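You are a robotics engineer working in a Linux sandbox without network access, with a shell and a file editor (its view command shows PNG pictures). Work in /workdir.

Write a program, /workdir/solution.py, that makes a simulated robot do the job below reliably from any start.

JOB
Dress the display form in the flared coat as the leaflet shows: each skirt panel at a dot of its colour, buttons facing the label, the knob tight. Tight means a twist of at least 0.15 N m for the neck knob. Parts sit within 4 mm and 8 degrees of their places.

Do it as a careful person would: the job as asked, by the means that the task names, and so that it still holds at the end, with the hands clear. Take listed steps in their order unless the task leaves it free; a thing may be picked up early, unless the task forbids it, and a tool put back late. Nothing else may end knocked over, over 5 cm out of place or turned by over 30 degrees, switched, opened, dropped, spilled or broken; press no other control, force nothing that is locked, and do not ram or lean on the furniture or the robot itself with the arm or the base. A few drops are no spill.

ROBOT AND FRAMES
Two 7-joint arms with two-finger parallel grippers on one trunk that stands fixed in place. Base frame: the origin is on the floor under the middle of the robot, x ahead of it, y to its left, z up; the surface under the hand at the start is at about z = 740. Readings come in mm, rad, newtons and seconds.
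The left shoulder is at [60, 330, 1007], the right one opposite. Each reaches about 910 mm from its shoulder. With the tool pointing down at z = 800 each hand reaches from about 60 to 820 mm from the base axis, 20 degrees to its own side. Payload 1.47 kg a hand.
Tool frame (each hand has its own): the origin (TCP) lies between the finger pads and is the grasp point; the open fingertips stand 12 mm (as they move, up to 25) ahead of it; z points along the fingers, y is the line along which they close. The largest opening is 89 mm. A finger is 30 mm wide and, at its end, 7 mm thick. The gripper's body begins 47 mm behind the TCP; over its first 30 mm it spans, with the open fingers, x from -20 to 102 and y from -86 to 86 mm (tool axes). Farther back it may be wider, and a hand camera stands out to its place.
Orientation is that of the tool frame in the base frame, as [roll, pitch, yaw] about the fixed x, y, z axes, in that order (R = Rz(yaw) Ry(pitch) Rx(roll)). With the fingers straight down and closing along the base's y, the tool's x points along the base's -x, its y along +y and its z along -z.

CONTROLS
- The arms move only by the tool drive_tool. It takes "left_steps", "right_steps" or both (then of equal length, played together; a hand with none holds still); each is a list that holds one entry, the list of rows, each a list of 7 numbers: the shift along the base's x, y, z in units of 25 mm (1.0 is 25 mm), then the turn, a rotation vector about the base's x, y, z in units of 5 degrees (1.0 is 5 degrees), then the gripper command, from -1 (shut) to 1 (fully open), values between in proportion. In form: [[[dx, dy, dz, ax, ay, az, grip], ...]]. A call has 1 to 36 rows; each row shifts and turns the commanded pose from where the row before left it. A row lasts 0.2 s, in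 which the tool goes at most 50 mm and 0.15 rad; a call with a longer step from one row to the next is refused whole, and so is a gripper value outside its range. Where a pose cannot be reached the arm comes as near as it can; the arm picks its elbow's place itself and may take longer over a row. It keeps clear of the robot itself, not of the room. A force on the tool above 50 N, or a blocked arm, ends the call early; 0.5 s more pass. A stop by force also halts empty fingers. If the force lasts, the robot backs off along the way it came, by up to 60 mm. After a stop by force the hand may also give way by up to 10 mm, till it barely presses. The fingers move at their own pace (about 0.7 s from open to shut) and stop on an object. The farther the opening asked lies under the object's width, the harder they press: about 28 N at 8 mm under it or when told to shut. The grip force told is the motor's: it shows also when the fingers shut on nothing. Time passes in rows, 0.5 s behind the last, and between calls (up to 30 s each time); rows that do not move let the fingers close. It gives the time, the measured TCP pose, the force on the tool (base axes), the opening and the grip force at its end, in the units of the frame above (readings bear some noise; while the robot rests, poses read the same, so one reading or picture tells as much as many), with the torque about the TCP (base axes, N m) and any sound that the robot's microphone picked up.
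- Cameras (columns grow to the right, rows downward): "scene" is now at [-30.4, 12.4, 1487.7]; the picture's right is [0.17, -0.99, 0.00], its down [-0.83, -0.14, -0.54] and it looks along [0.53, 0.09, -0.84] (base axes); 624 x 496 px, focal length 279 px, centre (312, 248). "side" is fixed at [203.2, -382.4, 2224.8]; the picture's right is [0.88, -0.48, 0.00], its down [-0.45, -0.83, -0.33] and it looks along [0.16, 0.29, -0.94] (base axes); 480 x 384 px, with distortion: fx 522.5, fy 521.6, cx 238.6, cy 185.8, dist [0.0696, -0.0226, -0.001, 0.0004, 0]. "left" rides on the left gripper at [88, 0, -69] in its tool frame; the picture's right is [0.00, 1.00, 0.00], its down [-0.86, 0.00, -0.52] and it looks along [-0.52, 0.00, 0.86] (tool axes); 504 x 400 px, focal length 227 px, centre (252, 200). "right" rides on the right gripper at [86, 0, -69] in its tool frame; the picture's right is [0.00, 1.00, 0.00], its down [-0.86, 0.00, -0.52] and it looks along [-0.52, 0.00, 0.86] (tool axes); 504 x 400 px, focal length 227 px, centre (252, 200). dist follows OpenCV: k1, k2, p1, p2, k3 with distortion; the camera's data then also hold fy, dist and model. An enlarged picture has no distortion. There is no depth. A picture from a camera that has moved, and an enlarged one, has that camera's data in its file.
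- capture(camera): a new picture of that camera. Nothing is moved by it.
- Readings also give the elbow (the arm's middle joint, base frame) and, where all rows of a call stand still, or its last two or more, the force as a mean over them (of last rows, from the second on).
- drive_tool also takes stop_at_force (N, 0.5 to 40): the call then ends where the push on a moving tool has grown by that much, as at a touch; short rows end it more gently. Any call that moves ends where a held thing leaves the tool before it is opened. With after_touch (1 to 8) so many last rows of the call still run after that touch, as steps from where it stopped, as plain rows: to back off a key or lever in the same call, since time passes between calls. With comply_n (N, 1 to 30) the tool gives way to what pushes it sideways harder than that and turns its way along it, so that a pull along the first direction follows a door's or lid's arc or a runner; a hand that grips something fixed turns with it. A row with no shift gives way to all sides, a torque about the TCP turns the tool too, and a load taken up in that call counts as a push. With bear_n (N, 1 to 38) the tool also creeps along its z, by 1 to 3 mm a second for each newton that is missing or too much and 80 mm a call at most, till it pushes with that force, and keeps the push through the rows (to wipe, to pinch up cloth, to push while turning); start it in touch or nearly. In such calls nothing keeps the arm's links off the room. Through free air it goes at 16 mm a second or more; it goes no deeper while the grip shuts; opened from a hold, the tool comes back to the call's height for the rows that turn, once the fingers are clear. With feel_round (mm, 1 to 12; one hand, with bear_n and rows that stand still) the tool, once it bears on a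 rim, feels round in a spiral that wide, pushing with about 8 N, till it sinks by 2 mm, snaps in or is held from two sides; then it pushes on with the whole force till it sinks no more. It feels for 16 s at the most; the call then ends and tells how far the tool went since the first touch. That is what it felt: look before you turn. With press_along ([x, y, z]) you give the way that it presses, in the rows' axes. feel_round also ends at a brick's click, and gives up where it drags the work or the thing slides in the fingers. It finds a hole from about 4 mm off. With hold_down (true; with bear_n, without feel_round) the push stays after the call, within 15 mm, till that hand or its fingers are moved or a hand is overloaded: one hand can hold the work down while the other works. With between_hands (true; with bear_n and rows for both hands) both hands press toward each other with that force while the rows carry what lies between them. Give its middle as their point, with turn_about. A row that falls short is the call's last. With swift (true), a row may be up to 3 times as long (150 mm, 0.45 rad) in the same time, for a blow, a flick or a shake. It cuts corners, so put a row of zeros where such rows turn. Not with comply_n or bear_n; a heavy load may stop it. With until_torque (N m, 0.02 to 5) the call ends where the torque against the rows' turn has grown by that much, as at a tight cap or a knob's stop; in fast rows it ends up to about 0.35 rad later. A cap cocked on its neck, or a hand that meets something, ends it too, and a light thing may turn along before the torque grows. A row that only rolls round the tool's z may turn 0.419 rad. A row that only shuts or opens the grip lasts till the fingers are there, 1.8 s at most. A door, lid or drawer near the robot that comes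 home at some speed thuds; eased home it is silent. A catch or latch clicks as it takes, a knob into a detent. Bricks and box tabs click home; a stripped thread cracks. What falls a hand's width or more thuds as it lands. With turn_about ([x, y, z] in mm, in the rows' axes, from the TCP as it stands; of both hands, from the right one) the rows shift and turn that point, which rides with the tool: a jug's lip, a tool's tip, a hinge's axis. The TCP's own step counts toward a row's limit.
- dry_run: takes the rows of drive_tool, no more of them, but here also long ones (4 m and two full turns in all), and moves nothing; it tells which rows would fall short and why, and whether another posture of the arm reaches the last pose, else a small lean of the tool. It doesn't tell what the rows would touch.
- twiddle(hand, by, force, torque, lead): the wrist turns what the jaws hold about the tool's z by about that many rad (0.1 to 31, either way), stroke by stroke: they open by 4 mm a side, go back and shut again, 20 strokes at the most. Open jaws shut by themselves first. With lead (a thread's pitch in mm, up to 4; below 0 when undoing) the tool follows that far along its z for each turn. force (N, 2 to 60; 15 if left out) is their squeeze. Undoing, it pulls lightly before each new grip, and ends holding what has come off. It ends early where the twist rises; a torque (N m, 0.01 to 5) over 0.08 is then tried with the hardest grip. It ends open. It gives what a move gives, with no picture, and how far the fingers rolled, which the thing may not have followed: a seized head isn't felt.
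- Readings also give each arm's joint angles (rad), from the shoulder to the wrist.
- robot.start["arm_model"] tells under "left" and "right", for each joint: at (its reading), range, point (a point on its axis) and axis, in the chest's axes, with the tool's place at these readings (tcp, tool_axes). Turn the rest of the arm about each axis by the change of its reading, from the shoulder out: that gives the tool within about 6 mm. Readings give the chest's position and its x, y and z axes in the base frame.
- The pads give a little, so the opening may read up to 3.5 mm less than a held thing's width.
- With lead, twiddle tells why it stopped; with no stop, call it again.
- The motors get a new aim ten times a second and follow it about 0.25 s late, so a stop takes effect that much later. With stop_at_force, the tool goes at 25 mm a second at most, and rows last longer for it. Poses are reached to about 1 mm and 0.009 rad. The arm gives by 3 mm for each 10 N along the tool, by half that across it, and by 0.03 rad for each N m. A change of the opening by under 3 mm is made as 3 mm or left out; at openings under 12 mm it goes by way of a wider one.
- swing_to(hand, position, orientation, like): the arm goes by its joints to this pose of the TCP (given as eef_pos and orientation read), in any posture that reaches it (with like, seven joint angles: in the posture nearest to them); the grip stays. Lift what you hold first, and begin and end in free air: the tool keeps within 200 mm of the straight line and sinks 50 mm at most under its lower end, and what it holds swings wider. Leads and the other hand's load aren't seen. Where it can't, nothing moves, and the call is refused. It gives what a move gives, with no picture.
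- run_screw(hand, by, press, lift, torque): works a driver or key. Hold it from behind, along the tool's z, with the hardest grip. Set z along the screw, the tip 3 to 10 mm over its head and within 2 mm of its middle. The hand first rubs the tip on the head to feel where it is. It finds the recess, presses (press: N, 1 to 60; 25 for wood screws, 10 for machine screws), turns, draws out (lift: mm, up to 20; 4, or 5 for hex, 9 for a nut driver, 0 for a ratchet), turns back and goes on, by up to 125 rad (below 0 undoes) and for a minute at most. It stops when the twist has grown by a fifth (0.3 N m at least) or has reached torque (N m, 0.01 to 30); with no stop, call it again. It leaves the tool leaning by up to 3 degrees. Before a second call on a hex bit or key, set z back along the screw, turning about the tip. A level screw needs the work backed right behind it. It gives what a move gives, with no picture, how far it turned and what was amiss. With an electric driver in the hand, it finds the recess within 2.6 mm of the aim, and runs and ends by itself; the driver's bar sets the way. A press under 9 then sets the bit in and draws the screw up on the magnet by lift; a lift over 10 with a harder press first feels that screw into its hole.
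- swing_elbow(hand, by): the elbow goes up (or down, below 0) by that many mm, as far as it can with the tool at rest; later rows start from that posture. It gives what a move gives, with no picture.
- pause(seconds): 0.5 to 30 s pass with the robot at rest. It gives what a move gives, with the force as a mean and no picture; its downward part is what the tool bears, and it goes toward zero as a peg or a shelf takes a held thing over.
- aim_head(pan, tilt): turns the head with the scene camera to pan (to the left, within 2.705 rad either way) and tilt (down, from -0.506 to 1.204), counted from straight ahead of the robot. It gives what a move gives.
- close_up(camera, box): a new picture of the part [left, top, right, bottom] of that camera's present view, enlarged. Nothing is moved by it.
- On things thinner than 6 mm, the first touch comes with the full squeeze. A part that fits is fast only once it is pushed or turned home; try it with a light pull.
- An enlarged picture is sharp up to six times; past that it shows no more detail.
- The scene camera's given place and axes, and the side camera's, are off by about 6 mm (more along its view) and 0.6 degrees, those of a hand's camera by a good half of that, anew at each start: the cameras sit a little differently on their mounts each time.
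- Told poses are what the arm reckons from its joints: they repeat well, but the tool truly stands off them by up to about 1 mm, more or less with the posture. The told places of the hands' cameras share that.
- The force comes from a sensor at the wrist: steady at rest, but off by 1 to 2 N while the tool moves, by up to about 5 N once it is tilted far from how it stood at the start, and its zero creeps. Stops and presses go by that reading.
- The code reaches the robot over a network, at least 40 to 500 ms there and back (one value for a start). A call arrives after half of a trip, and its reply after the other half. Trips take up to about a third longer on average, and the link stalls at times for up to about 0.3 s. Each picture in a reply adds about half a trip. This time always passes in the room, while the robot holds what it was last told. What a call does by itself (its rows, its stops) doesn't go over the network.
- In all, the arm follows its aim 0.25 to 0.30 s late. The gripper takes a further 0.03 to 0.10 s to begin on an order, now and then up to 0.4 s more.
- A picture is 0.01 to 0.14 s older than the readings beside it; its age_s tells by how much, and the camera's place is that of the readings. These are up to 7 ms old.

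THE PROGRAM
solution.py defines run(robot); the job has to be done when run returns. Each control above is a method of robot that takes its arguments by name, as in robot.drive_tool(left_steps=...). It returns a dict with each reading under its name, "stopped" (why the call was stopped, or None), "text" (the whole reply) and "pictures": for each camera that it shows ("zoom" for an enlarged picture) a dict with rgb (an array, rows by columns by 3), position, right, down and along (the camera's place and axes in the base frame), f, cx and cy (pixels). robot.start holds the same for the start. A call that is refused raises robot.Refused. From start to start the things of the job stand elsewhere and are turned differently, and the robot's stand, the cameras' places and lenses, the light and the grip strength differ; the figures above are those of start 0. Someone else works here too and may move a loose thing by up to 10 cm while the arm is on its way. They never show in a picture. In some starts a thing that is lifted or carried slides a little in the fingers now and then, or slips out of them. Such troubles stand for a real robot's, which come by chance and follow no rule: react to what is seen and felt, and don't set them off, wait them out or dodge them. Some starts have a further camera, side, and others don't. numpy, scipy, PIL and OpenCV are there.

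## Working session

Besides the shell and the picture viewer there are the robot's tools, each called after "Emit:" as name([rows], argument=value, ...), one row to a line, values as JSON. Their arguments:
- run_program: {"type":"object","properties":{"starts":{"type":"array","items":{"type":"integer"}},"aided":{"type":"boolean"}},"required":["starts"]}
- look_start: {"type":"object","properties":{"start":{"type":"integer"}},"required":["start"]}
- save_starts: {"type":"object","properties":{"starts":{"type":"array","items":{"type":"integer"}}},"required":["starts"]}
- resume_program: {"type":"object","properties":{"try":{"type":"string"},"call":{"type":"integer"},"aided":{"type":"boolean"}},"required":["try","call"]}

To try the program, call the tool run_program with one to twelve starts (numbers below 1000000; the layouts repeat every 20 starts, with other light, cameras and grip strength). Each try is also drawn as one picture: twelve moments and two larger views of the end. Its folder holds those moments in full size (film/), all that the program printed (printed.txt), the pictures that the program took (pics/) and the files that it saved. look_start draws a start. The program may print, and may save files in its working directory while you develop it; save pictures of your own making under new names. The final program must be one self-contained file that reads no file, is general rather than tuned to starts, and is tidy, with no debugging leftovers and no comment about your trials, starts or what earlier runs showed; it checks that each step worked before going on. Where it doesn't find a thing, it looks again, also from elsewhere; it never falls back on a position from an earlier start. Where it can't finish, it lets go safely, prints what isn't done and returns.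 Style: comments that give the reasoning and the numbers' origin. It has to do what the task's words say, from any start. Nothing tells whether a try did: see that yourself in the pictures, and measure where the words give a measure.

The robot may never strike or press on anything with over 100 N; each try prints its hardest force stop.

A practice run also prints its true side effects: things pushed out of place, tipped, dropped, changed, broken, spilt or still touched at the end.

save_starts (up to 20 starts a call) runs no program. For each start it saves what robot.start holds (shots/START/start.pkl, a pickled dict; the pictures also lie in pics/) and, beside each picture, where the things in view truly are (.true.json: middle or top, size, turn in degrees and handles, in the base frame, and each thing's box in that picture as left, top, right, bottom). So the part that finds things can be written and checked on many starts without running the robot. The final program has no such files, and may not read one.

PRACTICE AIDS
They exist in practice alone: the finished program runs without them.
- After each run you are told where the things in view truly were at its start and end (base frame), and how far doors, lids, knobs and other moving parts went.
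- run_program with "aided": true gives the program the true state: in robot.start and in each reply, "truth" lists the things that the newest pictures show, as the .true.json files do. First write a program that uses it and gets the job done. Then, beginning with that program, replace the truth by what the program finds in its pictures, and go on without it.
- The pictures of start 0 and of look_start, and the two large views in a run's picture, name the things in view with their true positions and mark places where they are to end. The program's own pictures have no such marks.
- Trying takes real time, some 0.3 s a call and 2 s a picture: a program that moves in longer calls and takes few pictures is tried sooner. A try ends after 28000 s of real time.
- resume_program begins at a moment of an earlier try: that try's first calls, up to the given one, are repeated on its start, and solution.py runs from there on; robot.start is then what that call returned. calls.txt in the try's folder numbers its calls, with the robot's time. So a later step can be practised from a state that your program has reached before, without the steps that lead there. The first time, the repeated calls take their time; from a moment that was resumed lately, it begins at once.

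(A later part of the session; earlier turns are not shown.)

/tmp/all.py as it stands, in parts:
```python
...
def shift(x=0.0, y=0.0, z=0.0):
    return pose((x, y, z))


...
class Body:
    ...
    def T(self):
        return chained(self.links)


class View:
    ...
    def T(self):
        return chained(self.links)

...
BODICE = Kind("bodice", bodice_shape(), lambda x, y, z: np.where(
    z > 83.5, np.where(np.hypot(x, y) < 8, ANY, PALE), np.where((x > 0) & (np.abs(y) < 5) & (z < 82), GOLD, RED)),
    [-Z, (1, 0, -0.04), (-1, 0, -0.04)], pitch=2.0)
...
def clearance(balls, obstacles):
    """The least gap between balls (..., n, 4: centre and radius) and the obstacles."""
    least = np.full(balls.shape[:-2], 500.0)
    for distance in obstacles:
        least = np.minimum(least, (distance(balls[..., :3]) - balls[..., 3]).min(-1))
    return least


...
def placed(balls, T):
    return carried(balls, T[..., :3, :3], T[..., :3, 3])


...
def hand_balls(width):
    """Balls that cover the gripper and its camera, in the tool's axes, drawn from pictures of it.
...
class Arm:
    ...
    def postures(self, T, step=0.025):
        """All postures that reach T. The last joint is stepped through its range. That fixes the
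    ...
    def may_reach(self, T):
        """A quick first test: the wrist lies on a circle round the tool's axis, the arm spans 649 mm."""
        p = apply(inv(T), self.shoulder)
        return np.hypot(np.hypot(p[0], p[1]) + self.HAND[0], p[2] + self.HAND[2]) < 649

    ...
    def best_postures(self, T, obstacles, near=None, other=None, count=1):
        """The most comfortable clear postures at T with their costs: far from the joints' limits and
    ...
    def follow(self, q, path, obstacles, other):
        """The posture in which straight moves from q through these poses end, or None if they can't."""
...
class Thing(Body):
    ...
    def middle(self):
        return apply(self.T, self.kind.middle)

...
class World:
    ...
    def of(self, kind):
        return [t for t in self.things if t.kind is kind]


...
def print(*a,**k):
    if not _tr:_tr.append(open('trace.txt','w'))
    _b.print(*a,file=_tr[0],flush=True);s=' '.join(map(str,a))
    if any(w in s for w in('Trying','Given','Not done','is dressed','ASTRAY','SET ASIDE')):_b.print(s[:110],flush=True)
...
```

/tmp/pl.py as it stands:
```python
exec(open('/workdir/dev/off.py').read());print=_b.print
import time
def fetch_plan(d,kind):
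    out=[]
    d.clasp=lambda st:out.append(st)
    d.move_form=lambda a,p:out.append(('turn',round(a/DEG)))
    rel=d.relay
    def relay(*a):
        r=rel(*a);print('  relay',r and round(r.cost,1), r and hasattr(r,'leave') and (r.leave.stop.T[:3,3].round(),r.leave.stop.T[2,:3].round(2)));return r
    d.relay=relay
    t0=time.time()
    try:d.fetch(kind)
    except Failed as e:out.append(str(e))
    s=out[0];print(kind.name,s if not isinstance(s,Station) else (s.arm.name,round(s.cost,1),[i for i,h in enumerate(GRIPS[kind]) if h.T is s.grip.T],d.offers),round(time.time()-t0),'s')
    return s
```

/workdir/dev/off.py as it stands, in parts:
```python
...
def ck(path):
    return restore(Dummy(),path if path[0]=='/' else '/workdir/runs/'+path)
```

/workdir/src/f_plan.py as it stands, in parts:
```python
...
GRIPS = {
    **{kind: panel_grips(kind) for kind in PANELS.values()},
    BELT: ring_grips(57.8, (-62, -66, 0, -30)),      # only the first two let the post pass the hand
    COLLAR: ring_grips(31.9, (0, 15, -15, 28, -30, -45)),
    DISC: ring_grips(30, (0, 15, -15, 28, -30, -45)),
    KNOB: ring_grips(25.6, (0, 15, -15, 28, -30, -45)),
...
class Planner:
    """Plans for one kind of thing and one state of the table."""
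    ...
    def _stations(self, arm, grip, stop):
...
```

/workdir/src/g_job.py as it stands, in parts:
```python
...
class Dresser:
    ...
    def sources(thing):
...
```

```bash
cd /workdir; cat src/e_world.py
```

```text
# ---------------------------------------------------------------------------------------------
# The table and what is on it
# ---------------------------------------------------------------------------------------------

# How unsure a pose is before a fit: mm along x, y, z, then rad about them.
RESTING = (5, 5, 1.5, 0.02, 0.02, 0.15)
TIPPED = (5, 5, 4, 0.15, 0.15, 0.15)
SETTLED = (0.3, 0.006)
ASKEW = (10, 0.3)
MAT_THICKNESS = 9.0

# What a picture seems to show at one spot: the ways that a thing may lie there, the likeliest first.
Sighting = namedtuple("Sighting", "merit things view")


class Thing(Body):
    """A thing of the job. It lies by itself, or it rides on a carrier: an arm or another thing."""

    def __init__(self, kind, T):
        self.kind, self.shape = kind, kind.shape
        self.carrier, self.own = None, [Link(T)]
        self.rested = T                         # where it was before it was taken up
        self.seat, self.sits = None, False      # the seat that it was left in, and whether it sits well

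    @property
    def links(self):
        return (self.carrier.links if self.carrier else []) + self.own

    @property
    def middle(self):
        return apply(self.T, self.kind.middle)

    @property
    def corners(self):
        return apply(self.T, self.kind.skin[::len(self.kind.skin) // 150])

    def rides(self, other):
        """Whether it moves with the other, an arm or a thing."""
        return other is self or (self.carrier is not None and (
            self.carrier is other or (isinstance(self.carrier, Thing) and self.carrier.rides(other))))

    def put(self, T, carrier=None):
        self.carrier = carrier
        self.own = [Link(inv(chained(carrier.links)) @ T if carrier else T)]

    def loosen(self, sigma, frame=None):
        """Lets fits move it by about sigma in a frame's axes; by default, level ones at its middle."""
        frame = pose(self.middle) if frame is None else frame
        base = chained(self.carrier.links) if self.carrier else np.eye(4)
        self.own = [Link(inv(base) @ frame, sigma), Link(inv(frame) @ self.T)]
        return self

    def distance(self, points):
        return self.kind.bulk.distance(apply(inv(self.T), points))


class World:
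    def __init__(self, rig):
        self.rig, self.arms = rig, list(rig.arms.values())
        self.things, self.form = [], None
        self.table, self.mat, self.mat_half = 740.0, None, None
        self.scene_camera = Link(camera_pose(rig.now["pictures"]["scene"]), (7.0, 0.011))
        self.casts = {}
        # Till it has been seen, everything as high as the form may stand anywhere on the table.
        self.clutter = [Shape().box(320, 1300, -900, 900, 440, 1040)]

    def obstacles(self, but=None):
        """All that stands still, without one thing and what rides on it."""
        ground = [lambda points: points[..., 2] - self.table]
        if self.mat is not None:
            ground.append(block(self.mat @ shift(z=-20), np.r_[self.mat_half + 1.5, 20]))
        standing = [t for t in self.things if not any(map(t.rides, (but, *self.arms)))]
        return ground + [t.distance for t in self.clutter + standing]

    def beyond_mat(self, points):
        """How far points lie outside the mat's outline; below zero inside it."""
        return (np.abs(apply(inv(self.mat), points)[..., :2]) - self.mat_half).max(-1)

    def over_table(self, point):
        """The table's front edge is near the mat's; to the sides and behind it reaches farther."""
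        return self.beyond_mat(point) < 200 and apply(inv(self.mat), point)[0] > -self.mat_half[0] - 40

    def set_down(self, kind, T):
        """T, raised or lowered till the thing touches the mat or the table."""
        skin = apply(T, kind.skin)
        return shift(z=np.max(self.table + MAT_THICKNESS * (self.beyond_mat(skin) < 0) - skin[:, 2])) @ T

    # --- pictures

    def blockers(self):
        return self.things + [Body(Balls(np.vstack([arm.balls() for arm in self.arms])))]

    def photo(self, arm, points=None, margin=10.0):
        """A picture from an arm's camera, or without an arm from the head's, enlarged to show the
        points with a margin (mm) round them."""
        name = arm.name if arm else "scene"
        # Calibrated on the form alone, the head's camera stays some mm off elsewhere, picture by picture.
        head = Link(self.scene_camera.T, (1.5, 0.002)) if self.scene_camera.sigma is None else self.scene_camera
        links = arm.links + [arm.mount] if arm else [head]
        whole = self.rig.robot.start["pictures"][name]
        size = np.array(whole["rgb"].shape[1::-1])
        c = apply(inv(chained(links)), np.zeros((0, 3)) if points is None else points)
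        c = c[c[:, 2] > 30]
        share = 1.0
        if len(c):
            pixels = np.clip(whole["f"] * c[:, :2] / c[:, 2:] + [whole["cx"], whole["cy"]], 0, size)
            extent = np.ptp(pixels, axis=0) + 2 * margin * whole["f"] / np.median(c[:, 2])
            share = max(1 / 6, *(extent / size))     # it is sharp up to six times
        if share > 0.9:
            picture = self.rig.call("capture", camera=name)["pictures"][name]
        else:
            corner = np.clip((pixels.min(0) + pixels.max(0) - share * size) / 2, 0, (1 - share) * size)
            box = [int(v) for v in (*corner, *(corner + share * size))]
            picture = self.rig.call("close_up", camera=name, box=box)["pictures"]["zoom"]
        if name not in self.casts:
            # Each camera's first picture shows the mat, the greenest thing by far.
            tint = tints(cv2.blur(picture["rgb"], (5, 5))[::2, ::2]).reshape(-1, 3)
            tint = tint[tint[:, 2] > 3.6]
            self.casts[name] = np.median(tint[tint[:, 0] < np.percentile(tint[:, 0], 1.5) + 0.06], 0) - MAT_TINT
        return View(picture, links, self.blockers(), self.casts[name])

    def park(self, arm):
        if np.abs(arm.q - Arm.REST).max() > 0.5 or gap(arm.tool, arm.tool_at(Arm.REST))[0] > 40:
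            arm.swing(Arm.REST, self.obstacles())

    def vantage(self, arm, centre, distance, directions, sights=None, rolls=range(0, 360, 40)):
        """Brings an arm's camera to look at centre from the best of these directions that it can
        reach, and tells whether it has. Of the points in sights, most must then be in view."""
        obstacles, options = self.obstacles(), []
        held = [t.distance for t in self.things if t.carrier is arm.other]
        blockers = [b for b in self.things if b.carrier is not arm] + [Body(Balls(arm.other.balls()))]
        for rank, direction in enumerate(directions):
            eye = centre + distance * direction
            if sights is not None:
                hidden = [b.shape.hides(apply(inv(b.T), sights), apply(inv(b.T), eye)) for b in blockers]
                if np.any(hidden, 0).mean() > 0.3:
                    continue
            for roll in rolls:
                # The fingers fill the picture's lower part, so centre is put a little above its middle.
                C = pose(eye, axes(-direction, np.cross(Z + 1e-3 * X, direction))) @ turn(Z, roll * DEG) @ turn(X, -0.15)
                T = C @ inv(arm.mount.T)
                hand = placed(np.vstack([hand_balls(arm.width), arm.load]), T)
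                if clearance(hand, obstacles + held) > 20:
                    options += [(cost + 0.4 * rank, q) for q, cost in arm.best_postures(T, obstacles + held, arm.q)]
            if options and min(o[0] for o in options) < 2.5 + 0.4 * rank:
                break
        for _, q in sorted(options, key=lambda o: o[0])[:3]:
            if arm.route(q, obstacles + held) is not None:
                arm.swing(q, obstacles + held)
                return True
        return False

    def overlook(self, centre, distance, elevations, avoid=None):
        """Has the nearer hand that can look at a spot, from the side of its shoulder if possible, and
        from well off the direction avoid. Gives the arm, or None."""
        for arm in sorted(self.arms, key=lambda a: np.linalg.norm(a.shoulder - centre)):
            if len(arm.load):
                continue
            home = np.arctan2(*(arm.shoulder - centre)[1::-1])
            directions = [heading(home + a * DEG, e * DEG) for e in elevations for a in (0, 45, -45, 90, -90)]
            directions = [d for d in directions if avoid is None or d @ avoid < np.cos(35 * DEG)]
            self.park(arm.other)
            if self.vantage(arm, centre, distance, directions, centre + ring(15, 12, n=6)):
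                return arm
        return None

    # --- finding things

    def ways_to_lie(self, kind, T, eye):
        """A pose found at the mat's level may truly be on the mat, beside it, or tipped over its edge."""
        middle = apply(T, kind.middle)
        beyond = self.beyond_mat(middle)
        outward = unit([self.beyond_mat(middle + d) - beyond for d in np.eye(3)])
        tipped = -8 < beyond < kind.radius and kind not in (FORM, RACK)
        ways = []
        for angle in (0, 12, 22, 32) if tipped else (0,):
            U = pose(middle) @ turn(np.cross(Z, outward), angle * DEG) @ pose(-middle) @ T
            drop = self.set_down(kind, U)[2, 3] - U[2, 3]
            ways.append((pose(drop * (middle - eye) / (middle - eye)[2]) @ U, TIPPED if tipped or T[2, 2] < 0.3 else RESTING))
        return ways

    @staticmethod
    def colour_share(thing, view):
        """The share of a thing's visible surface that has the right colour; small marks count for more."""
        skin, colours = (a[::len(a) // 800] for a in (thing.kind.skin, thing.kind.colours))
        likeness, seen = view.colours(apply(thing.T, skin), thing)
        seen &= ~thing.shape.hides(skin, apply(inv(thing.T), view.T[:3, 3])) & (colours != ANY)
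        # Points that crowd together in the picture, as on a surface seen edge-on, count as one.
        cells = np.round(view.project(apply(thing.T, skin)) / (4 * view.scale(thing.middle))) @ [1, 1e4]
        _, cell = np.unique(cells, return_inverse=True)
        weight = seen / np.maximum(np.bincount(cell, seen), 1)[cell]
        weight /= np.sqrt(np.bincount(colours, weight, 6) + 1)[colours]
        return weight @ likeness[np.arange(len(skin)), colours] / (weight.sum() + 1e-9)

    def merit(self, thing, views, doubt, free=None):
        """Fits a thing, with what rides on it, to pictures. Gives the share of the edges that were found,
        less where the colours are wrong. A true fit has about 0.9, a false one under 0.6."""
        riders = [t for t in self.things if t.rides(thing) and t is not thing]
        pairs = [(view, t) for t in [thing] + riders for view in views]
        shares, counts = np.array(fit(pairs, doubt, 5, free)).T
        shares *= [min(1.0, self.colour_share(t, view) / 0.7) for view, t in pairs]
        return shares @ counts / max(counts.sum(), 25)

    @staticmethod
    def evidence(merit, thing, views):
        """The plain back of a panel fits the outline of its front as well, so of two fits the better is
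        the one that explains more edges. The way that a thing lies in the kit is a little likelier."""
        count = sum(len(view.outline(thing)[0]) for view in views)
        return (merit - 0.3) * count ** 0.4 * (1.1 if thing.kind.lying(thing.T) is thing.kind.rests[0] else 1)

    def taken(self, kind, T):
        return any(np.mean(t.distance(apply(T, kind.skin[::20])) < 0) > 0.3 for t in self.things)

    def sighting(self, kind, view, spot):
        """Fits a kind of thing to the picture at one spot, in each way that it can lie."""
        tried, fits = [], []
        for _, T in sorted(colour_search(view, kind, np.r_[spot[:2], self.mat[2, 3]], 25), key=lambda g: -g[0]):
            alike = [U for U in tried if kind.lying(U) is kind.lying(T)]
            if len(alike) < 3 and all(max(gap(T, U) * np.array([1, kind.radius])) > 15 for U in alike):
                tried.append(T)
                for U, sigma in self.ways_to_lie(kind, T, view.T[:3, 3]):
                    thing = Thing(kind, U).loosen(sigma)
                    slide(view, thing, thing.own[0], 5)
                    fits.append((self.merit(thing, [view], 4), thing))
        fits.sort(key=lambda f: -self.evidence(*f, [view]))
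        return Sighting(fits[0][0] if fits else 0, [thing for _, thing in fits[:5]], view)

    def sightings(self, kind, view, centres, half, count=1):
        """Looks for so many things of a kind in a picture, round these spots. Gives all that may be one."""
        guesses = [g for c in centres for g in colour_search(view, kind, np.r_[c[:2], self.mat[2, 3]], half)]
        tried, found = [], []
        for _, T in sorted(guesses, key=lambda g: -g[0]):
            spot = apply(T, kind.middle)
            if all(np.linalg.norm(spot - s) > 30 for s in tried) and self.over_table(spot) and not self.taken(kind, T):
                tried.append(spot)
                found.append(self.sighting(kind, view, spot))
                if len(found) >= count + 6 or sum(s.merit > 0.86 for s in found) >= count:
                    break
        return [s for s in found if s.merit > 0.3]

    def second_look(self, sighting):
        """Looks at the spot from nearby and from another side. Two pictures also give the pose of a thing
        that leans on something: the best fit so far is jolted and fitted again. Gives the thing, or None."""
        kind, spot, views = sighting.things[0].kind, sighting.things[0].middle, [sighting.view]
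        for distance in (230, 320, 410):
            if arm := self.overlook(spot, distance, (55, 70, 40), avoid=unit(views[0].T[:3, 3] - spot)):
                break
        else:
            return None
        views.append(self.photo(arm, spot + ring(kind.radius, 0, n=8), 35))
        guesses = [thing.T for thing in sighting.things + self.sighting(kind, views[1], spot).things]
        rng, best = np.random.default_rng(0), (-np.inf, 0, None)
        for i in range(len(guesses) + 50):
            if i < len(guesses):
                thing = Thing(kind, guesses[i]).loosen(TIPPED)
            elif best[1] < 0.84:
                T = (best[2].T if i % 2 else guesses[rng.integers(len(guesses))]) @ pose(kind.middle)
                T = T @ pose(rng.normal(0, 6, 3), spin(rng.normal(0, 10 / kind.radius, 3))) @ pose(-kind.middle)
                thing = Thing(kind, T).loosen(ASKEW)
                slide(views[i // 2 % 2], thing, thing.own[0], 8)
            else:
                break
            merit = self.merit(thing, views, 6)
            best = max(best, (self.evidence(merit, thing, views), merit, thing), key=lambda b: b[0])
        return Thing(kind, best[2].T) if best[1] > 0.68 else None

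    def look_at(self, kind, T):
        """Looks for a thing at about the pose T, whatever holds it up there. Gives it, or None."""
        thing = Thing(kind, T).loosen(TIPPED)
        view = self.photo(self.overlook(thing.middle, 300, (55, 70, 40)), thing.corners, 35)
        slide(view, thing, thing.own[0], 8)
        merit = self.merit(thing, [view], 4)
        return self.second_look(Sighting(merit, [thing], view)) if merit > 0.35 else None

    def tiles(self, rows, columns):
        """Spots spread over the mat and the table beside and behind it."""
        x, y = self.mat_half
        return [apply(self.mat, (u, v, 0)) for u in np.linspace(-x - 30, x + 130, 2 * rows + 1)[1::2]
                for v in np.linspace(-y - 170, y + 170, 2 * columns + 1)[1::2]]

    def search(self, kinds, near=None):
        """Finds one thing for each entry of kinds and adds it to the things: first with the head's camera,
        then from above with a hand's, and then once more from a lower angle. Gives the kinds not found."""
        missing = list(kinds)

        def add(thing, views):
            if thing and not self.taken(thing.kind, thing.T):
                thing.put(thing.T)
                missing.remove(thing.kind)
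                for things in (self.things, *(view.blockers for view in views)):
                    things.append(thing)

        def look(pictures, half):
            views, doubtful = [view for view, _ in pictures], []
            for kind in dict.fromkeys(missing):
                seen = [s for view, centres in pictures for s in self.sightings(kind, view, centres, half, missing.count(kind))]
                for sighting in sorted(seen, key=lambda s: -s.merit):
                    # One picture will do for a thing that lies untouched, the way that the kit is laid out.
                    thing = sighting.things[0]
                    if near is None and sighting.merit > 0.74 and kind.lying(thing.T) is kind.rests[0] and kind in missing:
                        add(thing, views)
                    else:
                        doubtful.append(sighting)
            looks = len(missing) + 1
            for sighting in sorted(doubtful, key=lambda s: -s.merit):
                thing = sighting.things[0]
                if looks and thing.kind in missing and not self.taken(thing.kind, thing.T):
                    looks -= 1
                    add(self.second_look(sighting), views)

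        tiles = np.array(self.tiles(2, 4))
        if near is None:
            for arm in self.arms:
                self.park(arm)
            look([(self.photo(None, centres, 170), centres) for centres in (tiles[[0, 1, 4, 5]], tiles[[2, 3, 6, 7]])], 160)
            spots = sorted(tiles, key=lambda c: (c[0] > self.mat[0, 3], -abs(c[1] - self.mat[1, 3])))
        else:
            spots = [np.r_[near[:2], self.mat[2, 3]]] + sorted(tiles, key=lambda c: np.linalg.norm(c - near))
        for elevations in ((80, 60), (50, 35)):
            for centre in spots:
                if missing and (arm := self.overlook(centre, 380, elevations)):
                    look([(self.photo(arm, centre + ring(210, 0, n=8)), [centre])], 175)
        return missing

    # --- the first look round

    def find_mat(self, view):
        grid = survey_grid(np.array([600, 0, self.table + MAT_THICKNESS]), 340, 2.5)
        likeness, _ = view.colours(grid)
        green = np.uint8(view.inside(view.project(grid)) & (likeness[..., GREEN] > 0.5))
        _, labels, stats, _ = cv2.connectedComponentsWithStats(cv2.morphologyEx(green, cv2.MORPH_OPEN, np.ones((3, 3))))
        if len(stats) < 2 or stats[1:, 4].max() < 10000:
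            raise Failed("the mat is not to be seen")
        (x, y), sides, angle = cv2.minAreaRect(np.float32(grid[labels == 1 + stats[1:, 4].argmax(), :2]))
        quarters = round(angle / 90)
        self.mat = shift(x, y, grid[0, 0, 2]) @ turn(Z, (angle - 90 * quarters) * DEG)
        self.mat_half = np.roll(sides, quarters) / 2 + 1

    def find_form(self):
        """Finds the form, and by seeing it from several sides, how the cameras really sit on their mounts."""
        overview = self.photo(None, apply(self.mat, rectangle(-200, 200, -260, 260, 100)), 60)
        seen = self.sightings(FORM, overview, self.tiles(2, 4)[1:3] + self.tiles(2, 4)[5:7], 160)
        if not seen:
            raise Failed("the display form is not to be seen")
        form = max(seen, key=lambda s: s.merit).things[0]
        self.form, self.things = form, [form]
        # From here on the unseen things are taken to be as high as the sleeve stand, and the leaflet behind.
        self.clutter = [Shape().box(-600, 600, -900, 900, -125, 125, T=self.mat)
                        .box(self.mat_half[0], 600, -400, 400, 0, 250, T=self.mat)
                        .loft(ring(130, 0), ring(40, 290), T=form.T)]
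        centre, views = apply(form.T, (0, 0, 100)), []
        for arm in self.arms:
            self.park(arm.other)
            home, rolls = np.arctan2(*(arm.shoulder - centre)[1::-1]), np.arange(0, 360, 30)
            for swing, elevation in ((-45, 35), (35, 40), (0, 70), (0, 45)):
                directions = [heading(home + (arm.side * -swing + a) * DEG, (elevation + e) * DEG)
                              for a, e in ((0, 0), (15, 8), (-15, 8), (0, 16))]
                # The last view is taken with the hand rolled a quarter turn from the one before.
                if (swing, elevation) == (0, 45) and views:
                    level = axes(-directions[0], np.cross(Z, directions[0]))
                    roll = yaw_of(level.T @ views[-1].T[:3, :3]) / DEG
                    rolls = roll + np.array([70, 100, -70, -100])
                if self.vantage(arm, centre, 340, directions, rolls=rolls):
                    views.append(self.photo(arm, form.corners, 35))
            if sum(v.links[-1] is arm.mount for v in views) < 3:
                raise Failed(f"the {arm.name} hand cannot look at the form")
        tries, start = [], form.T
        for yaw in np.arange(0, FACE, 6 * DEG):
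            form.put(start @ turn(Z, yaw))
            form.loosen((20, 20, 10, 0.005, 0.005, 0.1))
            tries.append((home_in(views[0], form, form.own[0], 30), form.T))
        form.put(level(max(tries, key=lambda t: t[0])[1]))
        form.loosen((30, 30, 10, 0.001, 0.001, 0.1))
        pairs = [(view, form) for view in views + [overview]]
        for doubt in (22, 8):
            # Each view is first laid on the form by itself; the joint fit then shares out its error.
            for view, _ in pairs:
                link = view.links[0]
                firm, link.sigma = link.sigma, np.repeat((15, 0.012), 3)
                home_in(view, form, link, doubt)
                link.sigma = firm
            fit(pairs, 1.5)
        self.read_marks(views)
        shares = [share for share, _ in fit(pairs, 1.0)]
        if np.median(shares) < 0.6:
            raise Failed("the form does not fit its pictures")
        for arm in self.arms:
            arm.mount = Link(arm.mount.T)
        self.scene_camera = Link(self.scene_camera.T)
        self.table = form.T[2, 3] - BASE - MAT_THICKNESS

    def find_form_again(self, doubt):
        """The form, with all that is on it, has been moved by up to doubt (mm) and may have turned."""
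        for arm in self.arms:
            if not len(arm.load):
                self.park(arm)
        form = self.form
        view = self.photo(None, form.corners, 30 + doubt)

        def stand(T):
            form.put(pose((*T[:2, 3], self.table + MAT_THICKNESS + BASE)) @ turn(Z, yaw_of(T)))
            form.loosen((10, 10, 0.5, 0.002, 0.002, 0.1), form.T)

        def tried(T):
            stand(T)
            slide(view, form, form.own[0], 22)
            stand(form.T)
            return self.merit(form, [view], 4, form.own[:1]), form.T

        start, steps = form.T, survey_grid(np.zeros(3), int(doubt / 33), 36.0).reshape(-1, 3)
        _, T = max((tried(pose(step) @ start) for step in steps), key=lambda t: t[0])
        # The coat can look alike from several faces; a larger turn is believed only if it fits clearly better.
        merit, T = max((tried(pose(T[:3, 3], start[:3, :3]) @ turn(Z, a * DEG)) for a in range(-176, 180, 8)),
                       key=lambda t: t[0] - 0.05 * (gap(start, t[1])[1] / FACE) ** 0.5)
        stand(T if merit > 0.55 else start)
        if merit <= 0.55:
            raise Failed("the form is not to be found again")

    def base_views(self):
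        """Pictures of the form's base: one from the head, and as long as more are asked for, from all round."""
        rim = apply(self.form.T, ring(100, -8))
        for arm in self.arms:
            self.park(arm)
        yield self.photo(None, rim)
        for azimuth in (180, 120, 240, 60, 300, 0):
            arm = self.arms[azimuth >= 180]
            self.park(arm.other)
            directions = [heading((azimuth + a) * DEG, e * DEG) for e in (40, 55) for a in (0, 30, -30)]
            if self.vantage(arm, rim.mean(0) + 70 * heading(azimuth * DEG), 280, directions):
                yield self.photo(arm, rim)

    def read_marks(self, views):
        """Turns the form's x axis to the gold label on its rim, and reads which faces have the red dots."""
        def shown(points, weights):
            """The mean of a mix of tints over the pictures that show these points."""
            values = np.concatenate([tint[seen] @ weights for tint, seen in (v.surface(self.form, points) for v in views)])
            return values.mean() if len(values) >= len(points) else np.nan

        # The label is yellower and lighter than the dark wood of the rim.
        rim = np.array([100.5 * heading(a * DEG) + z * Z for a in range(-13, 14, 2) for z in (-5, -8, -11)])
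        for view in self.base_views():
            views = views + [view]
            gold = np.array([shown(apply(turn(Z, k * FACE), rim), (0, 1, 0.5)) for k in range(10)])
            if np.nanmax(gold) > np.nanmedian(gold) + 0.14:
                break
        else:
            raise Failed("the FRONT label is not to be seen")
        self.form.put(self.form.T @ turn(Z, np.nanargmax(gold) * FACE))
        self.form.loosen((30, 30, 10, 0.001, 0.001, 0.1))
        dots = np.array([dot(k) for k in range(10)])
        first = int(shown(dots[1::2], (1, 0, 0)) > shown(dots[0::2], (1, 0, 0)))
        self.faces = {RED: range(first, 10, 2), PALE: range(1 - first, 10, 2)}

    def find_clutter(self):
        """What else stands on the table: a heap of red cloth, and behind the mat the printed leaflet."""
        for arm in self.arms:
            self.park(arm)
        view = self.photo(None, np.array(self.tiles(2, 4)[4:]), 200)
        self.clutter = []
        grid = survey_grid(self.mat[:3, 3], 200, 4.0)
        likeness, seen = view.colours(grid)
        red = cv2.morphologyEx(np.uint8(seen & (likeness[..., RED] > 0.5)), cv2.MORPH_OPEN, np.ones((5, 5)))
        _, labels, stats, _ = cv2.connectedComponentsWithStats(cv2.morphologyEx(red, cv2.MORPH_CLOSE, np.ones((5, 5))))
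        for k in 1 + np.flatnonzero(stats[1:, 4] > 300):
            # The cloth is a dome about 70 mm high within its outline.
            outline = cv2.approxPolyDP(cv2.convexHull(np.float32(grid[labels == k, :2])), 3, True)[:, 0]
            foot = np.column_stack([outline, np.full(len(outline), self.table)])
            self.clutter.append(Shape().loft(foot, 0.75 * foot + 0.25 * foot.mean(0) + 75 * Z))
        tries, shape = [], leaflet_shape()
        for y in range(-240, 241, 80):
            for yaw in range(-24, 25, 8):
                guess = self.mat @ shift(self.mat_half[0] + 80, y, -MAT_THICKNESS) @ turn(Z, yaw * DEG)
                card = Body(shape, Link(guess, (60, 60, 0.5, 0.002, 0.02, 0.1)))
                slide(view, card, card.links[0], 55)
                share, count = fit([(view, card)], 14, free=card.links)[0]
                tries.append(((share - 0.5) * count, share, card.T))
        _, share, T = max(tries, key=lambda t: t[0])
        # If it is not to be made out, all of the strip behind the mat is avoided.
        half, T = (214, T) if share > 0.6 else (400, self.mat @ shift(self.mat_half[0], 0, -MAT_THICKNESS))
        self.clutter.append(Shape().loft(rectangle(-8, 260, -half, half, 0), rectangle(150, 260, -half, half, 260), T=T))

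    def survey(self):
        for arm in self.arms:
            arm.move(shift(z=max(0.0, 1130 - arm.tool[2, 3])) @ arm.tool)
        for arm in sorted(self.arms, key=lambda a: -a.side * a.tool[1, 3]):
            self.park(arm)
        self.find_mat(self.photo(None))
        self.find_form()
        for arm in self.arms:
            self.park(arm)
        self.find_mat(self.photo(None, apply(self.mat, rectangle(*np.outer(self.mat_half, (-1, 1)).ravel(), 0)), 40))
        missing = self.search([RACK, *[PANELS[RED]] * 5, *[PANELS[PALE]] * 5, BELT, BODICE, COLLAR, DISC, KNOB])
        if missing:
            raise Failed("not to be found: " + ", ".join(kind.name for kind in missing))
        rack = self.of(RACK)[0]
        rack.shape = RACK.bulk
        self.things += [Thing(SLEEVE, rack.T @ hook) for hook in HOOKS]
        self.find_clutter()

    def of(self, kind):
        return [t for t in self.things if t.kind is kind]
```

```bash
cd /workdir; cat dev/off.py dev/t10.py dev/dbg.py dev/rec.py; ls runs | tail -20; cat src/c_parts.py
```

```text
"""offline world from a checkpoint"""
import sys,subprocess,types,pickle,glob
sys.path.insert(0,'/workdir/dev')
src=''.join(open(f).read()+'\n\n' for f in sorted(glob.glob('/workdir/src/*.py')))+open('/workdir/dev/rec.py').read()+open('/workdir/dev/dbg.py').read()
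open('/tmp/all.py','w').write(src);exec(compile(src,'/tmp/all.py','exec'))
class Dummy:
    start={};Refused=KeyError
def ck(path):
    return restore(Dummy(),path if path[0]=='/' else '/workdir/runs/'+path)
_run=run
def run(robot):_run(Recorder(robot))
# dev hooks: overlays, checkpoints, timing
import os,glob
_n=[0]
def _draw(view,bodies):
    im=view.rgb.copy()
    for b,col in bodies:
        for u in view.outline(b,4)[1].round().astype(int):im[u[1],u[0]]=col
    return im
def _save(self,name,views,main):
    w=self.world;ims=[_draw(v,[(t,(0,255,255) if t in main else (0,255,0)) for t in w.things]) for v in views]
    W=np.zeros((500,sum(i.shape[1] for i in ims),3),np.uint8);x=0
    for i in ims:W[:i.shape[0],x:x+i.shape[1]]=i[:500];x+=i.shape[1]
    Image.fromarray(W).save(f'o{self.rig.robot.n:04d}_{name}.jpg',quality=88)
def _wrap(cls,name,after):
    f=getattr(cls,name)
    def g(self,*a,**k):
        r=f(self,*a,**k);after(self,r,*a,**k);return r
    setattr(cls,name,g)
def _p(self,*a):print(f'[{self.rig.robot.n} {self.rig.now["time"]:.0f}s]',*a,flush=True)
def _tw(T):t=twist(T);t[3:]/=DEG;return t.round(1)
_refit=Dresser.refit
def refit(self,thing,views,*a,**k):
    T0=thing.T;r=_refit(self,thing,views,*a,**k)
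    self._v=views
    if not getattr(self,'_rev',0) or r<.6:_p(self,'refit',thing.kind.name,round(r,2),len(views),'moved',_tw(inv(T0)@thing.T))
    if thing.carrier is None or r<.7:_save(self,'refit',views,[thing])
    return r
Dresser.refit=refit
def _sight(self,r,arm,thing,seat):
    _p(self,'  sight',_tw(inv(seat.base.T@seat.T)@thing.T),'F',arm.reading('contact_force').round(1),'w',arm.width);_save(self,'sight',self._v,[thing])
_wrap(Dresser,'sight',_sight)
def _insp(self,r,arm,thing):
    _p(self,'INSPECT',thing.kind.name,r,_tw(inv(thing.seat.base.T@thing.seat.T)@thing.T),'form',self.world.form.T[:3,3].round(1),round(yaw_of(self.world.form.T)/DEG,1));_save(self,'inspect',self._v,[thing])
_wrap(Dresser,'inspect',_insp)
def _take(self,r,st,**k):
    g=st.grip;_p(self,'take',st.stop.thing.kind.name,st.arm.name,r,'cost',round(st.cost,1),'grip',[i for i,h in enumerate(GRIPS[st.stop.thing.kind]) if h.T is g.T],'w',st.arm.width,'F',st.arm.reading('contact_force').round(1))
_wrap(Dresser,'clasp',_take)
def _drive(self,r,*a,**k):
    if not r:print(f'[{self.rig.robot.n}]    stopped:',self.rig.now['stopped'][11:75],self.reading('contact_force').round(1),flush=True)
_wrap(Arm,'drive',_drive)
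KINDS={k.name:k for k in [FORM,*PANELS.values(),BELT,BODICE,SLEEVE,RACK,COLLAR,DISC,KNOB]}
def checkpoint(d,name=''):
    w=d.world;ix=lambda c:None if c is None else c.name if isinstance(c,Arm) else w.things.index(c)
    S=dict(things=[(t.kind.name,t.T,ix(t.carrier),t.seat and (ix(t.seat.base),t.seat.T)) for t in w.things],clutter=[c.__dict__ for c in w.clutter],
      w={k:getattr(w,k) for k in('table','mat','mat_half','casts','faces')},scene=w.scene_camera.prior,arms={a.name:(a.mount.T,a.order,a.load,a.aim) for a in w.arms},
      start=Recorder.pack(None,d.rig.robot.start),now={k:v for k,v in d.rig.now.items() if k!='pictures'},extra={k:v for k,v in d.__dict__.items() if isinstance(v,np.ndarray)})
    pickle.dump(S,open(f'ck{d.rig.robot.n:04d}.pkl','wb'));_p(d,'checkpoint',name,round(_time.time()-_T0))
def restore(robot,path):
    S=pickle.load(open(path,'rb'));st=S['start'];st['pictures']={k:{**p,'rgb':cv2.imdecode(p['rgb'],1)} for k,p in st['pictures'].items()}
    live=robot.start;robot.start=st;robot.n=int(path[-8:-4]);d=Job(robot);w=d.world;d.rig.now.update(S['now']);d.rig.now.update({k:v for k,v in live.items() if k!='pictures'})
    w.__dict__.update(S['w']);d.__dict__.update(S['extra']);w.scene_camera=Link(S['scene']);w.clutter=[]
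    for c in S['clutter']:s=Shape();s.__dict__.update(c);w.clutter.append(s)
    for a in w.arms:m,a.order,a.load,a.aim=S['arms'][a.name];a.mount=Link(m)
    w.things=[Thing(KINDS[k],T) for k,T,_,_ in S['things']];w.form=w.things[0]
    for t,(k,T,c,seat) in zip(w.things,S['things']):
        if c is not None:t.put(T,d.rig.arms[c] if isinstance(c,str) else w.things[c])
        if c==0:t.loosen(SETTLED,T)
        if seat:t.seat=Seat(w.things[seat[0]],seat[1]);t.sits=True
        if t.kind is RACK:t.shape=RACK.bulk
    return d
_T0=_time.time()

def _ck(self,r,*a):
    if not any(len(a.load) for a in self.world.arms):checkpoint(self)
_wrap(Job,'deliver',_ck)
_wrap(Job,'move_form',lambda self,r,a,p:_p(self,'FORM turned',round(a/DEG),self.world.form.T[:3,3].round(1),round(yaw_of(self.world.form.T)/DEG,1)))
_wrap(Job,'lay_down',lambda self,r,st,t:_p(self,'LAID',t.kind.name,t.middle.round(0),t.carrier))
_wrap(World,'survey',lambda self,r:print('survey',[(t.kind.name[:5],*t.middle.round(0).tolist()) for t in self.things if t.kind not in PANELS.values()],round(_time.time()-_T0)))
_fa=Job.find_again
def find_again(self,t):
    _p(self,'ASTRAY',t.kind.name,t.middle.round(0),t.carrier and getattr(t.carrier,'name','on form'));checkpoint(self);_fa(self,t)
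    n=self.world.things[-1];_p(self,'FOUND',n.kind.name,n.middle.round(0),'up',n.T[2,:3].round(2));checkpoint(self)
Job.find_again=find_again
_sw=Arm.swing
def swing(self,goal,obs):
    q=self.q;_sw(self,goal,obs)
    if len(self.load):print('   carried: strays(direct)',round(self.strays(q,goal)),'dq',np.abs(goal-q).sum().round(1))
Arm.swing=swing
def _off(self,r,thing,views):
    if getattr(self,'_rev',0):_p(self,'  review',thing.kind.name,round(r,2),_tw(inv(thing.seat.base.T@thing.seat.T)@thing.T),len(views))
_wrap(Dresser,'off_seat',_off)
_rv=Dresser.review
def review(self,kinds):
    self._rev=1
    try:_rv(self,kinds)
    finally:self._rev=0
    _save(self,'review',self._v,[]);checkpoint(self,'review')
Dresser.review=review
_call=Rig.call
def call(self,c,**k):
    r=_call(self,c,**k)
    if c=='twiddle':print(f'[{self.robot.n}] twiddle',k['by'],r['fingers rolled'],r['strokes'],r['stopped'],r[k['hand']+'_eef_pos'],flush=True)
    return r
Rig.call=call
_wrap(Job,'set_aside',lambda self,r,t:_p(self,'SET ASIDE',t.kind.name))
def _sl(self,r,s):
    t=s.things[0];print(f'[{self.rig.robot.n}] second look',t.kind.name,round(s.merit,2),t.middle.round(0),t.T[2,:3].round(2),'->',r and (r.middle.round(0),r.T[2,:3].round(2)),self._m[-1:],len(self._m))
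    if r:_save(types.SimpleNamespace(world=types.SimpleNamespace(things=self.things+[r]),rig=self.rig),'second',self._vs,[r])
import types
_me=World.merit
def merit(self,thing,views,doubt,free=None):
    r=_me(self,thing,views,doubt,free);self._vs=views
    if len(views)==1:self._m=[]
    else:self._m=sorted(getattr(self,'_m',[])+[round(r,2)])
    return r
World.merit=merit
_wrap(World,'second_look',_sl)
import pickle,time as _time
from PIL import Image
np.set_printoptions(precision=2,suppress=True,linewidth=170)
class Recorder:
    """logs every call so that a run can be replayed offline"""
    def __init__(s,robot):
        s.r=robot;s.start=robot.start;s.Refused=robot.Refused;s.f=open('log.pkl','wb');pickle.dump(s.pack(robot.start),s.f);s.n=0
    def pack(s,r):
        r=dict(r);r['pictures']={k:{**p,'rgb':cv2.imencode('.png',p['rgb'])[1]} for k,p in r.get('pictures',{}).items()};return r
    def __getattr__(s,name):
        def f(**k):
            s.n+=1
            try:r=getattr(s.r,name)(**k)
            except s.Refused as e:
                s.n-=1;pickle.dump((name,k,str(e)),s.f);s.f.flush();raise
            pickle.dump((name,k,s.pack(r)),s.f);s.f.flush();return r
        return f
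import builtins as _b
_tr=[]
def print(*a,**k):
    if not _tr:_tr.append(open('trace.txt','w'))
    _b.print(*a,file=_tr[0],flush=True);s=' '.join(map(str,a))
    if any(w in s for w in('Trying','Given','Not done','is dressed','ASTRAY','SET ASIDE')):_b.print(s[:110],flush=True)
024_start45
024_start48
024_start49
024_start54
024_start57
025_start63
025_start68
025_start69
025_start74
026_start63
026_start69
026_start81
026_start95
027_start63
028_start101
028_start106
028_start109
028_start115
028_start117
028_start63
# ---------------------------------------------------------------------------------------------
# The kit. All sizes were measured by fitting these shapes to enlarged pictures.
# ---------------------------------------------------------------------------------------------

FLARE = 53 / 125            # the form's cone narrows from 80 to 27 mm over its 125 mm
FACE = 36 * DEG             # and has ten faces
BASE, WAIST, STUD_END = 16.0, 125.0, 255.0


class Kind:
    """A kind of thing. paint gives the colour of points on it, downs the ways that it can lie (what
    points down, in its own axes; first as in the kit), tilts the angles about its y from which it tips
    into that first way, and period the turn about its z after which it looks the same."""

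    def __init__(self, name, shape, paint, downs=(-Z,), tilts=(), period=2 * np.pi, bulk=None, pitch=1.5):
        self.name, self.shape, self.period, self.bulk = name, shape, period, bulk or shape
        self.skin = shape.skin(pitch)
        self.colours = paint(*self.skin.T)
        counts = np.bincount(self.colours, minlength=6)[:ANY]
        self.main = counts.argmax()
        self.marks = [RED] if counts[RED] else [BROWN] if counts[BROWN] else [GOLD]
        self.middle = (self.skin.min(0) + self.skin.max(0)) / 2
        self.radius = np.linalg.norm(self.skin - self.middle, axis=1).max()
        self.hull = self.bulk.skin(self.radius / 4)
        self.rests = [self.resting(down) for down in downs]
        self.tips = [self.resting(spin(tilt * DEG * Y) @ downs[0]) for tilt in tilts]

    def resting(self, down):
        """Its pose on the level z = 0, with its middle over the origin."""
        T = pose(R=axes(-np.array(down, float), X if abs(unit(down)[0]) < 0.99 else Z).T) @ pose(-self.middle)
        return shift(z=-apply(T, self.skin)[:, 2].min()) @ T

    def lying(self, T):
        """The way of lying that is nearest to the pose T."""
        return max(self.rests, key=lambda rest: rest[2, :3] @ T[2, :3])


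def form_shape():
    corner = 1 / np.cos(FACE / 2)
    s = Shape().loft(ring(100, -BASE, n=48), ring(100, -2, n=48), ring(98, 0, n=48))
    s.loft(ring(80 * corner, 0, n=10, phase=FACE / 2), ring(27 * corner, WAIST, n=10, phase=FACE / 2))
    s.loft(rectangle(-3.5, 3.5, -6, 6, WAIST), rectangle(-3.5, 3.5, -6, 6, 231), rectangle(-2.3, 2.3, -4.8, 4.8, 236))
    s.loft(ring(2.8, 235.5, n=12), ring(2.8, STUD_END - 1, n=12), ring(1.8, STUD_END, n=12), soft=(1,))
    for k in range(10):
        pin = 19.5 * heading(k * FACE)
        s.loft(*(ring(r, WAIST + z, at=pin, n=10) for r, z in ((1.5, -0.5), (1.5, 5.7), (0.65, 8))), soft=(1,))
        s.line(ring(4, 0.3, at=dot(k), n=12), Z)
    return s


def dot(face):
    """Each face's dot lies on the base, 8.7 degrees beside the face's middle."""
    return 92.5 * heading(face * FACE + 8.7 * DEG) + 0.3 * Z


def panel_shape():
    """The origin lies under the hole in the tab; x points outward and z up when the panel hangs."""
    def at(z, out):
        return 7.5 - FLARE * z + out

    def half_width(z):
        return 8.36 - 0.1383 * z

    s, hem, tab = Shape(), -120.7, np.array([[-5.6, -4.1, 0], [9.8, -8.36, 0], [9.8, 8.36, 0], [-5.6, 4.1, 0]])
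    s.loft(*(rectangle(at(z, 0.23), at(z, 2.33), -half_width(z), half_width(z), z) for z in (0, hem)), soft=(0,))
    s.loft(*(rectangle(at(z, 2.33), at(z, 12), -5.05, 5.05, z) for z in (-12, hem)))
    s.loft(tab, tab + 2 * Z).line(ring(2.25, 2, n=16), Z)
    for z in (-106.6, -102.55, -99.7):      # the borders of the gold hem and stripe
        s.line([(at(z, 12), -5, z), (at(z, 12), 5, z)], (1, 0, FLARE), False)
        for side in (-1, 1):
            s.line([(at(z, 2.33), side * 5, z), (at(z, 2.33), side * half_width(z), z)], (1, 0, FLARE), False)
    return s


def bodice_shape():
    """The origin lies in the middle of the waist, and x points toward the buttons."""
    rings = [ring(rx, z, ry) for z, rx, ry in (
        (0, 23.05, 26.9), (14, 24.75, 29.5), (28, 26.3, 32.2), (42, 27.55, 35.05), (54, 26.7, 37.25),
        (64, 24.45, 38.55), (74, 19.7, 39.65), (82.8, 13.5, 38.5))]
    s = Shape().loft(*rings, soft=range(1, 8)).loft(ring(11, 82.8), ring(11, 98.8), ring(10, 99.8))
    s.line(rectangle(-3.95, 3.95, -6.45, 6.45, 99.8), Z)
    for side in (-1, 1):
        s.line(rectangle(-4.3, 4.3, side * 30 - 1.6, side * 30 + 1.6, 82.8), Z)
        s.line([(r[0, 0] + 0.2, side * 5.05, r[0, 2]) for r in rings], X, False)
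    return s


TUBE = shift(21.9) @ turn(Y, -9.85 * DEG)       # the axis of a sleeve's tube


def sleeve_shape(s=None, T=np.eye(4)):
    """The origin lies under the shoulder plate, at the root of the tab; x points outward."""
    def plate(z, inset):
        corner = ring(2 - inset, z, n=16)[4:9] + [-2.9, 6.85, 0]
        return np.vstack([[22, 8.85 - inset, z], corner, corner[::-1] * [1, -1, 1], [22, inset - 8.85, z]])

    s = (s or Shape()).loft(plate(0, 0.8), plate(1.2, 0), plate(3.3, 0), plate(4.8, 1.2), soft=range(4), T=T)
    s.loft(ring(8.95, -84.1, n=24), ring(10.75, -4.1, n=24), ring(8.05, 2.7, n=24), soft=(1, 2), T=T @ TUBE)
    s.loft(ring(8.1, -96, n=24), ring(8.9, -84.1, n=24), T=T @ TUBE)
    return s.loft(*(rectangle(-x, x, -y, y, z) for x, y, z in ((1.4, 4, 0), (1.4, 4, -16), (0.4, 2, -20))), T=T)


STAND = (-12, 12, -20, 20, 0, 111.5)
HOOKS = [shift(0, side * 12, 111.7) @ turn(Z, side * np.pi / 2) @ turn(Y, DEG) for side in (-1, 1)]


def leaflet_shape():
    """An A3 card that leans back on a foot, printed with a grid of 4 x 3 pictures."""
    lean = turn(Y, 32 * DEG)
    s = Shape().box(0, 2, -210, 210, 3, 300, T=lean)
    lines = [[(0, -200, z), (0, 200, z)] for z in (9, 96, 183, 270)] + [[(0, y, 96), (0, y, 270)] for y in range(-200, 201, 100)]
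    for line in lines:
        s.line(apply(lean, line), -lean[:3, 0], False)
    return s


def ring_shape(profile, bore=None):
    s = Shape().loft(*(ring(r, z) for z, r in profile), soft=range(1, len(profile) - 1))
    return s.line(ring(bore, profile[-1][0]), Z) if bore else s


def ring_paint(colour, bore):
    return lambda x, y, z: np.where(np.hypot(x, y) < bore, ANY, colour)


def panel_kind(name, colour):
    # Rib up, it rests on its hem and the tip of its tab; rib down, it tips to either side.
    return Kind(name, panel_shape(), lambda x, y, z: np.where(z < -104, GOLD, colour),
                [(-0.882, 0, -0.471), (0.86, 0.35, 0.37), (0.86, -0.35, 0.37)], (-45, -60, -72))


FORM = Kind("form", form_shape(), lambda x, y, z: np.where(z < 0.1, BROWN, np.where(z < WAIST + 0.1, PALE, ANY)),
            period=FACE, pitch=2.5,
            bulk=Shape().loft(ring(101, -BASE, n=20), ring(101, 0, n=20)).box(-3.5, 3.5, -6, 6, WAIST, 236)
            .loft(ring(84.1, 0, n=10, phase=FACE / 2), ring(28.4, WAIST, n=10, phase=FACE / 2))
            .loft(ring(22, WAIST, n=10), ring(22, WAIST + 8, n=10)).box(-3, 3, -3, 3, 236, STUD_END))
PANELS = {RED: panel_kind("red panel", RED), PALE: panel_kind("cream panel", PALE)}
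BELT = Kind("belt", ring_shape([(0, 28.9), (8, 28.9), (12, 27.9)], 8.1), ring_paint(GOLD, 8), period=0)
BODICE = Kind("bodice", bodice_shape(), lambda x, y, z: np.where(
    z > 83.5, np.where(np.hypot(x, y) < 8, ANY, PALE), np.where((x > 0) & (np.abs(y) < 5) & (z < 82), GOLD, RED)),
    [-Z, (1, 0, -0.04), (-1, 0, -0.04)], pitch=2.0)
SLEEVE = Kind("sleeve", sleeve_shape(), lambda x, y, z: np.where(z < -82, GOLD, np.where((x < 2) & (z < -1), ANY, PALE)),
              [(-0.07, 1, -0.04), (-0.07, -1, -0.04)])
RACK = Kind("sleeve stand", sleeve_shape(sleeve_shape(Shape().box(*STAND), HOOKS[0]), HOOKS[1]),
            lambda x, y, z: np.where((np.abs(y) < 20.5) & (z < 111.6), BROWN, np.where(z < 29, GOLD, PALE)),
            period=np.pi, bulk=Shape().box(*STAND), pitch=2.0)
COLLAR = Kind("collar", ring_shape([(0, 15.95), (11.8, 15.95)], 12), ring_paint(GOLD, 12), period=0)
DISC = Kind("neck disc", ring_shape([(0, 14.45), (2.5, 15), (6.4, 15), (8.9, 14.45)], 3.5),
            ring_paint(BROWN, 3.5), period=0)
KNOB = Kind("knob", Shape().loft(ring(8.3, 0), ring(10.9, 2.6), ring(12.6, 5.5), ring(12.8, 13), ring(12, 18.1),
                                 ring(6.4, 21.6), soft=(1, 2, 5)).loft(ring(6.4, 21.3, n=16), ring(3, 26.1, n=16)),
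            lambda x, y, z: np.where(z > 13, GOLD, ANY), period=0)      # its lower half mirrors the mat
```

```bash
cd /workdir; cat > /tmp/l9.py <<'E'
exec(open('/tmp/pl.py').read())
for c in ('0469','0485'):
    d=ck(f'028_start109/ck{c}.pkl');w=d.world
    t=w.of(BODICE)[0];print(c,t.middle.round(),t.T[2,:3].round(2),t.T[:3,2].round(2))
    stop=d.sources(t)[0]
    obstacles=w.obstacles(but=t);itself=[t.distance]
    for i,grip in enumerate(GRIPS[BODICE]):
      for arm in w.arms:
        tool=stop.T@grip.T
        if not arm.may_reach(tool):continue
        n=len(arm.postures(tool))
        if not n:continue
        cl=clearance(placed(hand_balls(grip.opening),tool),obstacles)
        if cl<-4:continue
        cs=clearance(placed(hand_balls(grip.opening),tool),itself)
        cw=clearance(placed(hand_balls(grip.width),tool),obstacles)
        bp=arm.best_postures(tool,obstacles+itself,other=Arm.REST,count=3)
        res=[]
        for q,cost in bp:
            res.append((round(cost,1),arm.follow(q,[tool@shift(z=-45)],obstacles,Arm.REST) is not None,arm.follow(q,[shift(z=45)@tool],obstacles,Arm.REST) is not None))
        print(i,arm.name,n,'clear',cl.round(1),cs.round(1),cw.round(1),res, len(list(Planner(w,BODICE)._stations(arm,grip,stop))))
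E
python3 /tmp/l9.py
```

```text
0469 [843. 372. 763.] [0.91 0.42 0.05] [ 0.99 -0.14  0.05]
43 left 95 clear -2.3 5.7 -3.0 [] 0
46 left 116 clear -2.3 6.9 -3.0 [] 0
47 left 195 clear -3.0 7.0 -2.9 [] 0
54 left 58 clear -2.0 6.3 -3.0 [(np.float64(3.1), True, True), (np.float64(3.2), True, True), (np.float64(3.2), True, True)] 0
55 left 104 clear -2.2 7.7 -2.6 [(np.float64(2.4), True, True), (np.float64(2.6), True, True), (np.float64(2.8), True, True)] 0
57 left 69 clear -2.0 6.3 -3.0 [(np.float64(2.4), True, True), (np.float64(2.5), True, True), (np.float64(3.0), True, True)] 0
58 left 128 clear -2.2 7.7 -2.6 [(np.float64(2.4), True, True), (np.float64(2.7), True, True), (np.float64(3.0), True, True)] 0
59 left 215 clear -3.8 8.4 -3.8 [] 0
0485 [837. 369. 766.] [0.91 0.4  0.04] [ 0.99 -0.14  0.04]
42 left 27 clear 1.5 5.9 0.3 [(np.float64(7.5), True, True), (np.float64(8.6), True, True), (np.float64(9.4), True, True)] 0
43 left 97 clear 1.4 5.7 0.6 [(np.float64(2.8), True, True)] 0
45 left 27 clear 1.5 5.9 0.3 [(np.float64(7.3), True, True), (np.float64(7.9), True, True), (np.float64(8.1), True, True)] 0
46 left 122 clear 1.4 6.9 0.6 [(np.float64(2.8), True, True), (np.float64(4.8), True, True)] 2
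47 left 208 clear 0.7 7.0 0.6 [] 0
54 left 63 clear 1.8 6.3 0.7 [(np.float64(1.4), True, True), (np.float64(1.6), True, True), (np.float64(2.0), True, True)] 0
57 left 80 clear 1.8 6.3 0.7 [(np.float64(1.3), True, True), (np.float64(1.3), True, True), (np.float64(1.4), True, True)] 3
58 left 134 clear 1.6 7.7 1.1 [(np.float64(2.3), True, True), (np.float64(2.4), True, True), (np.float64(2.4), True, True)] 0
```

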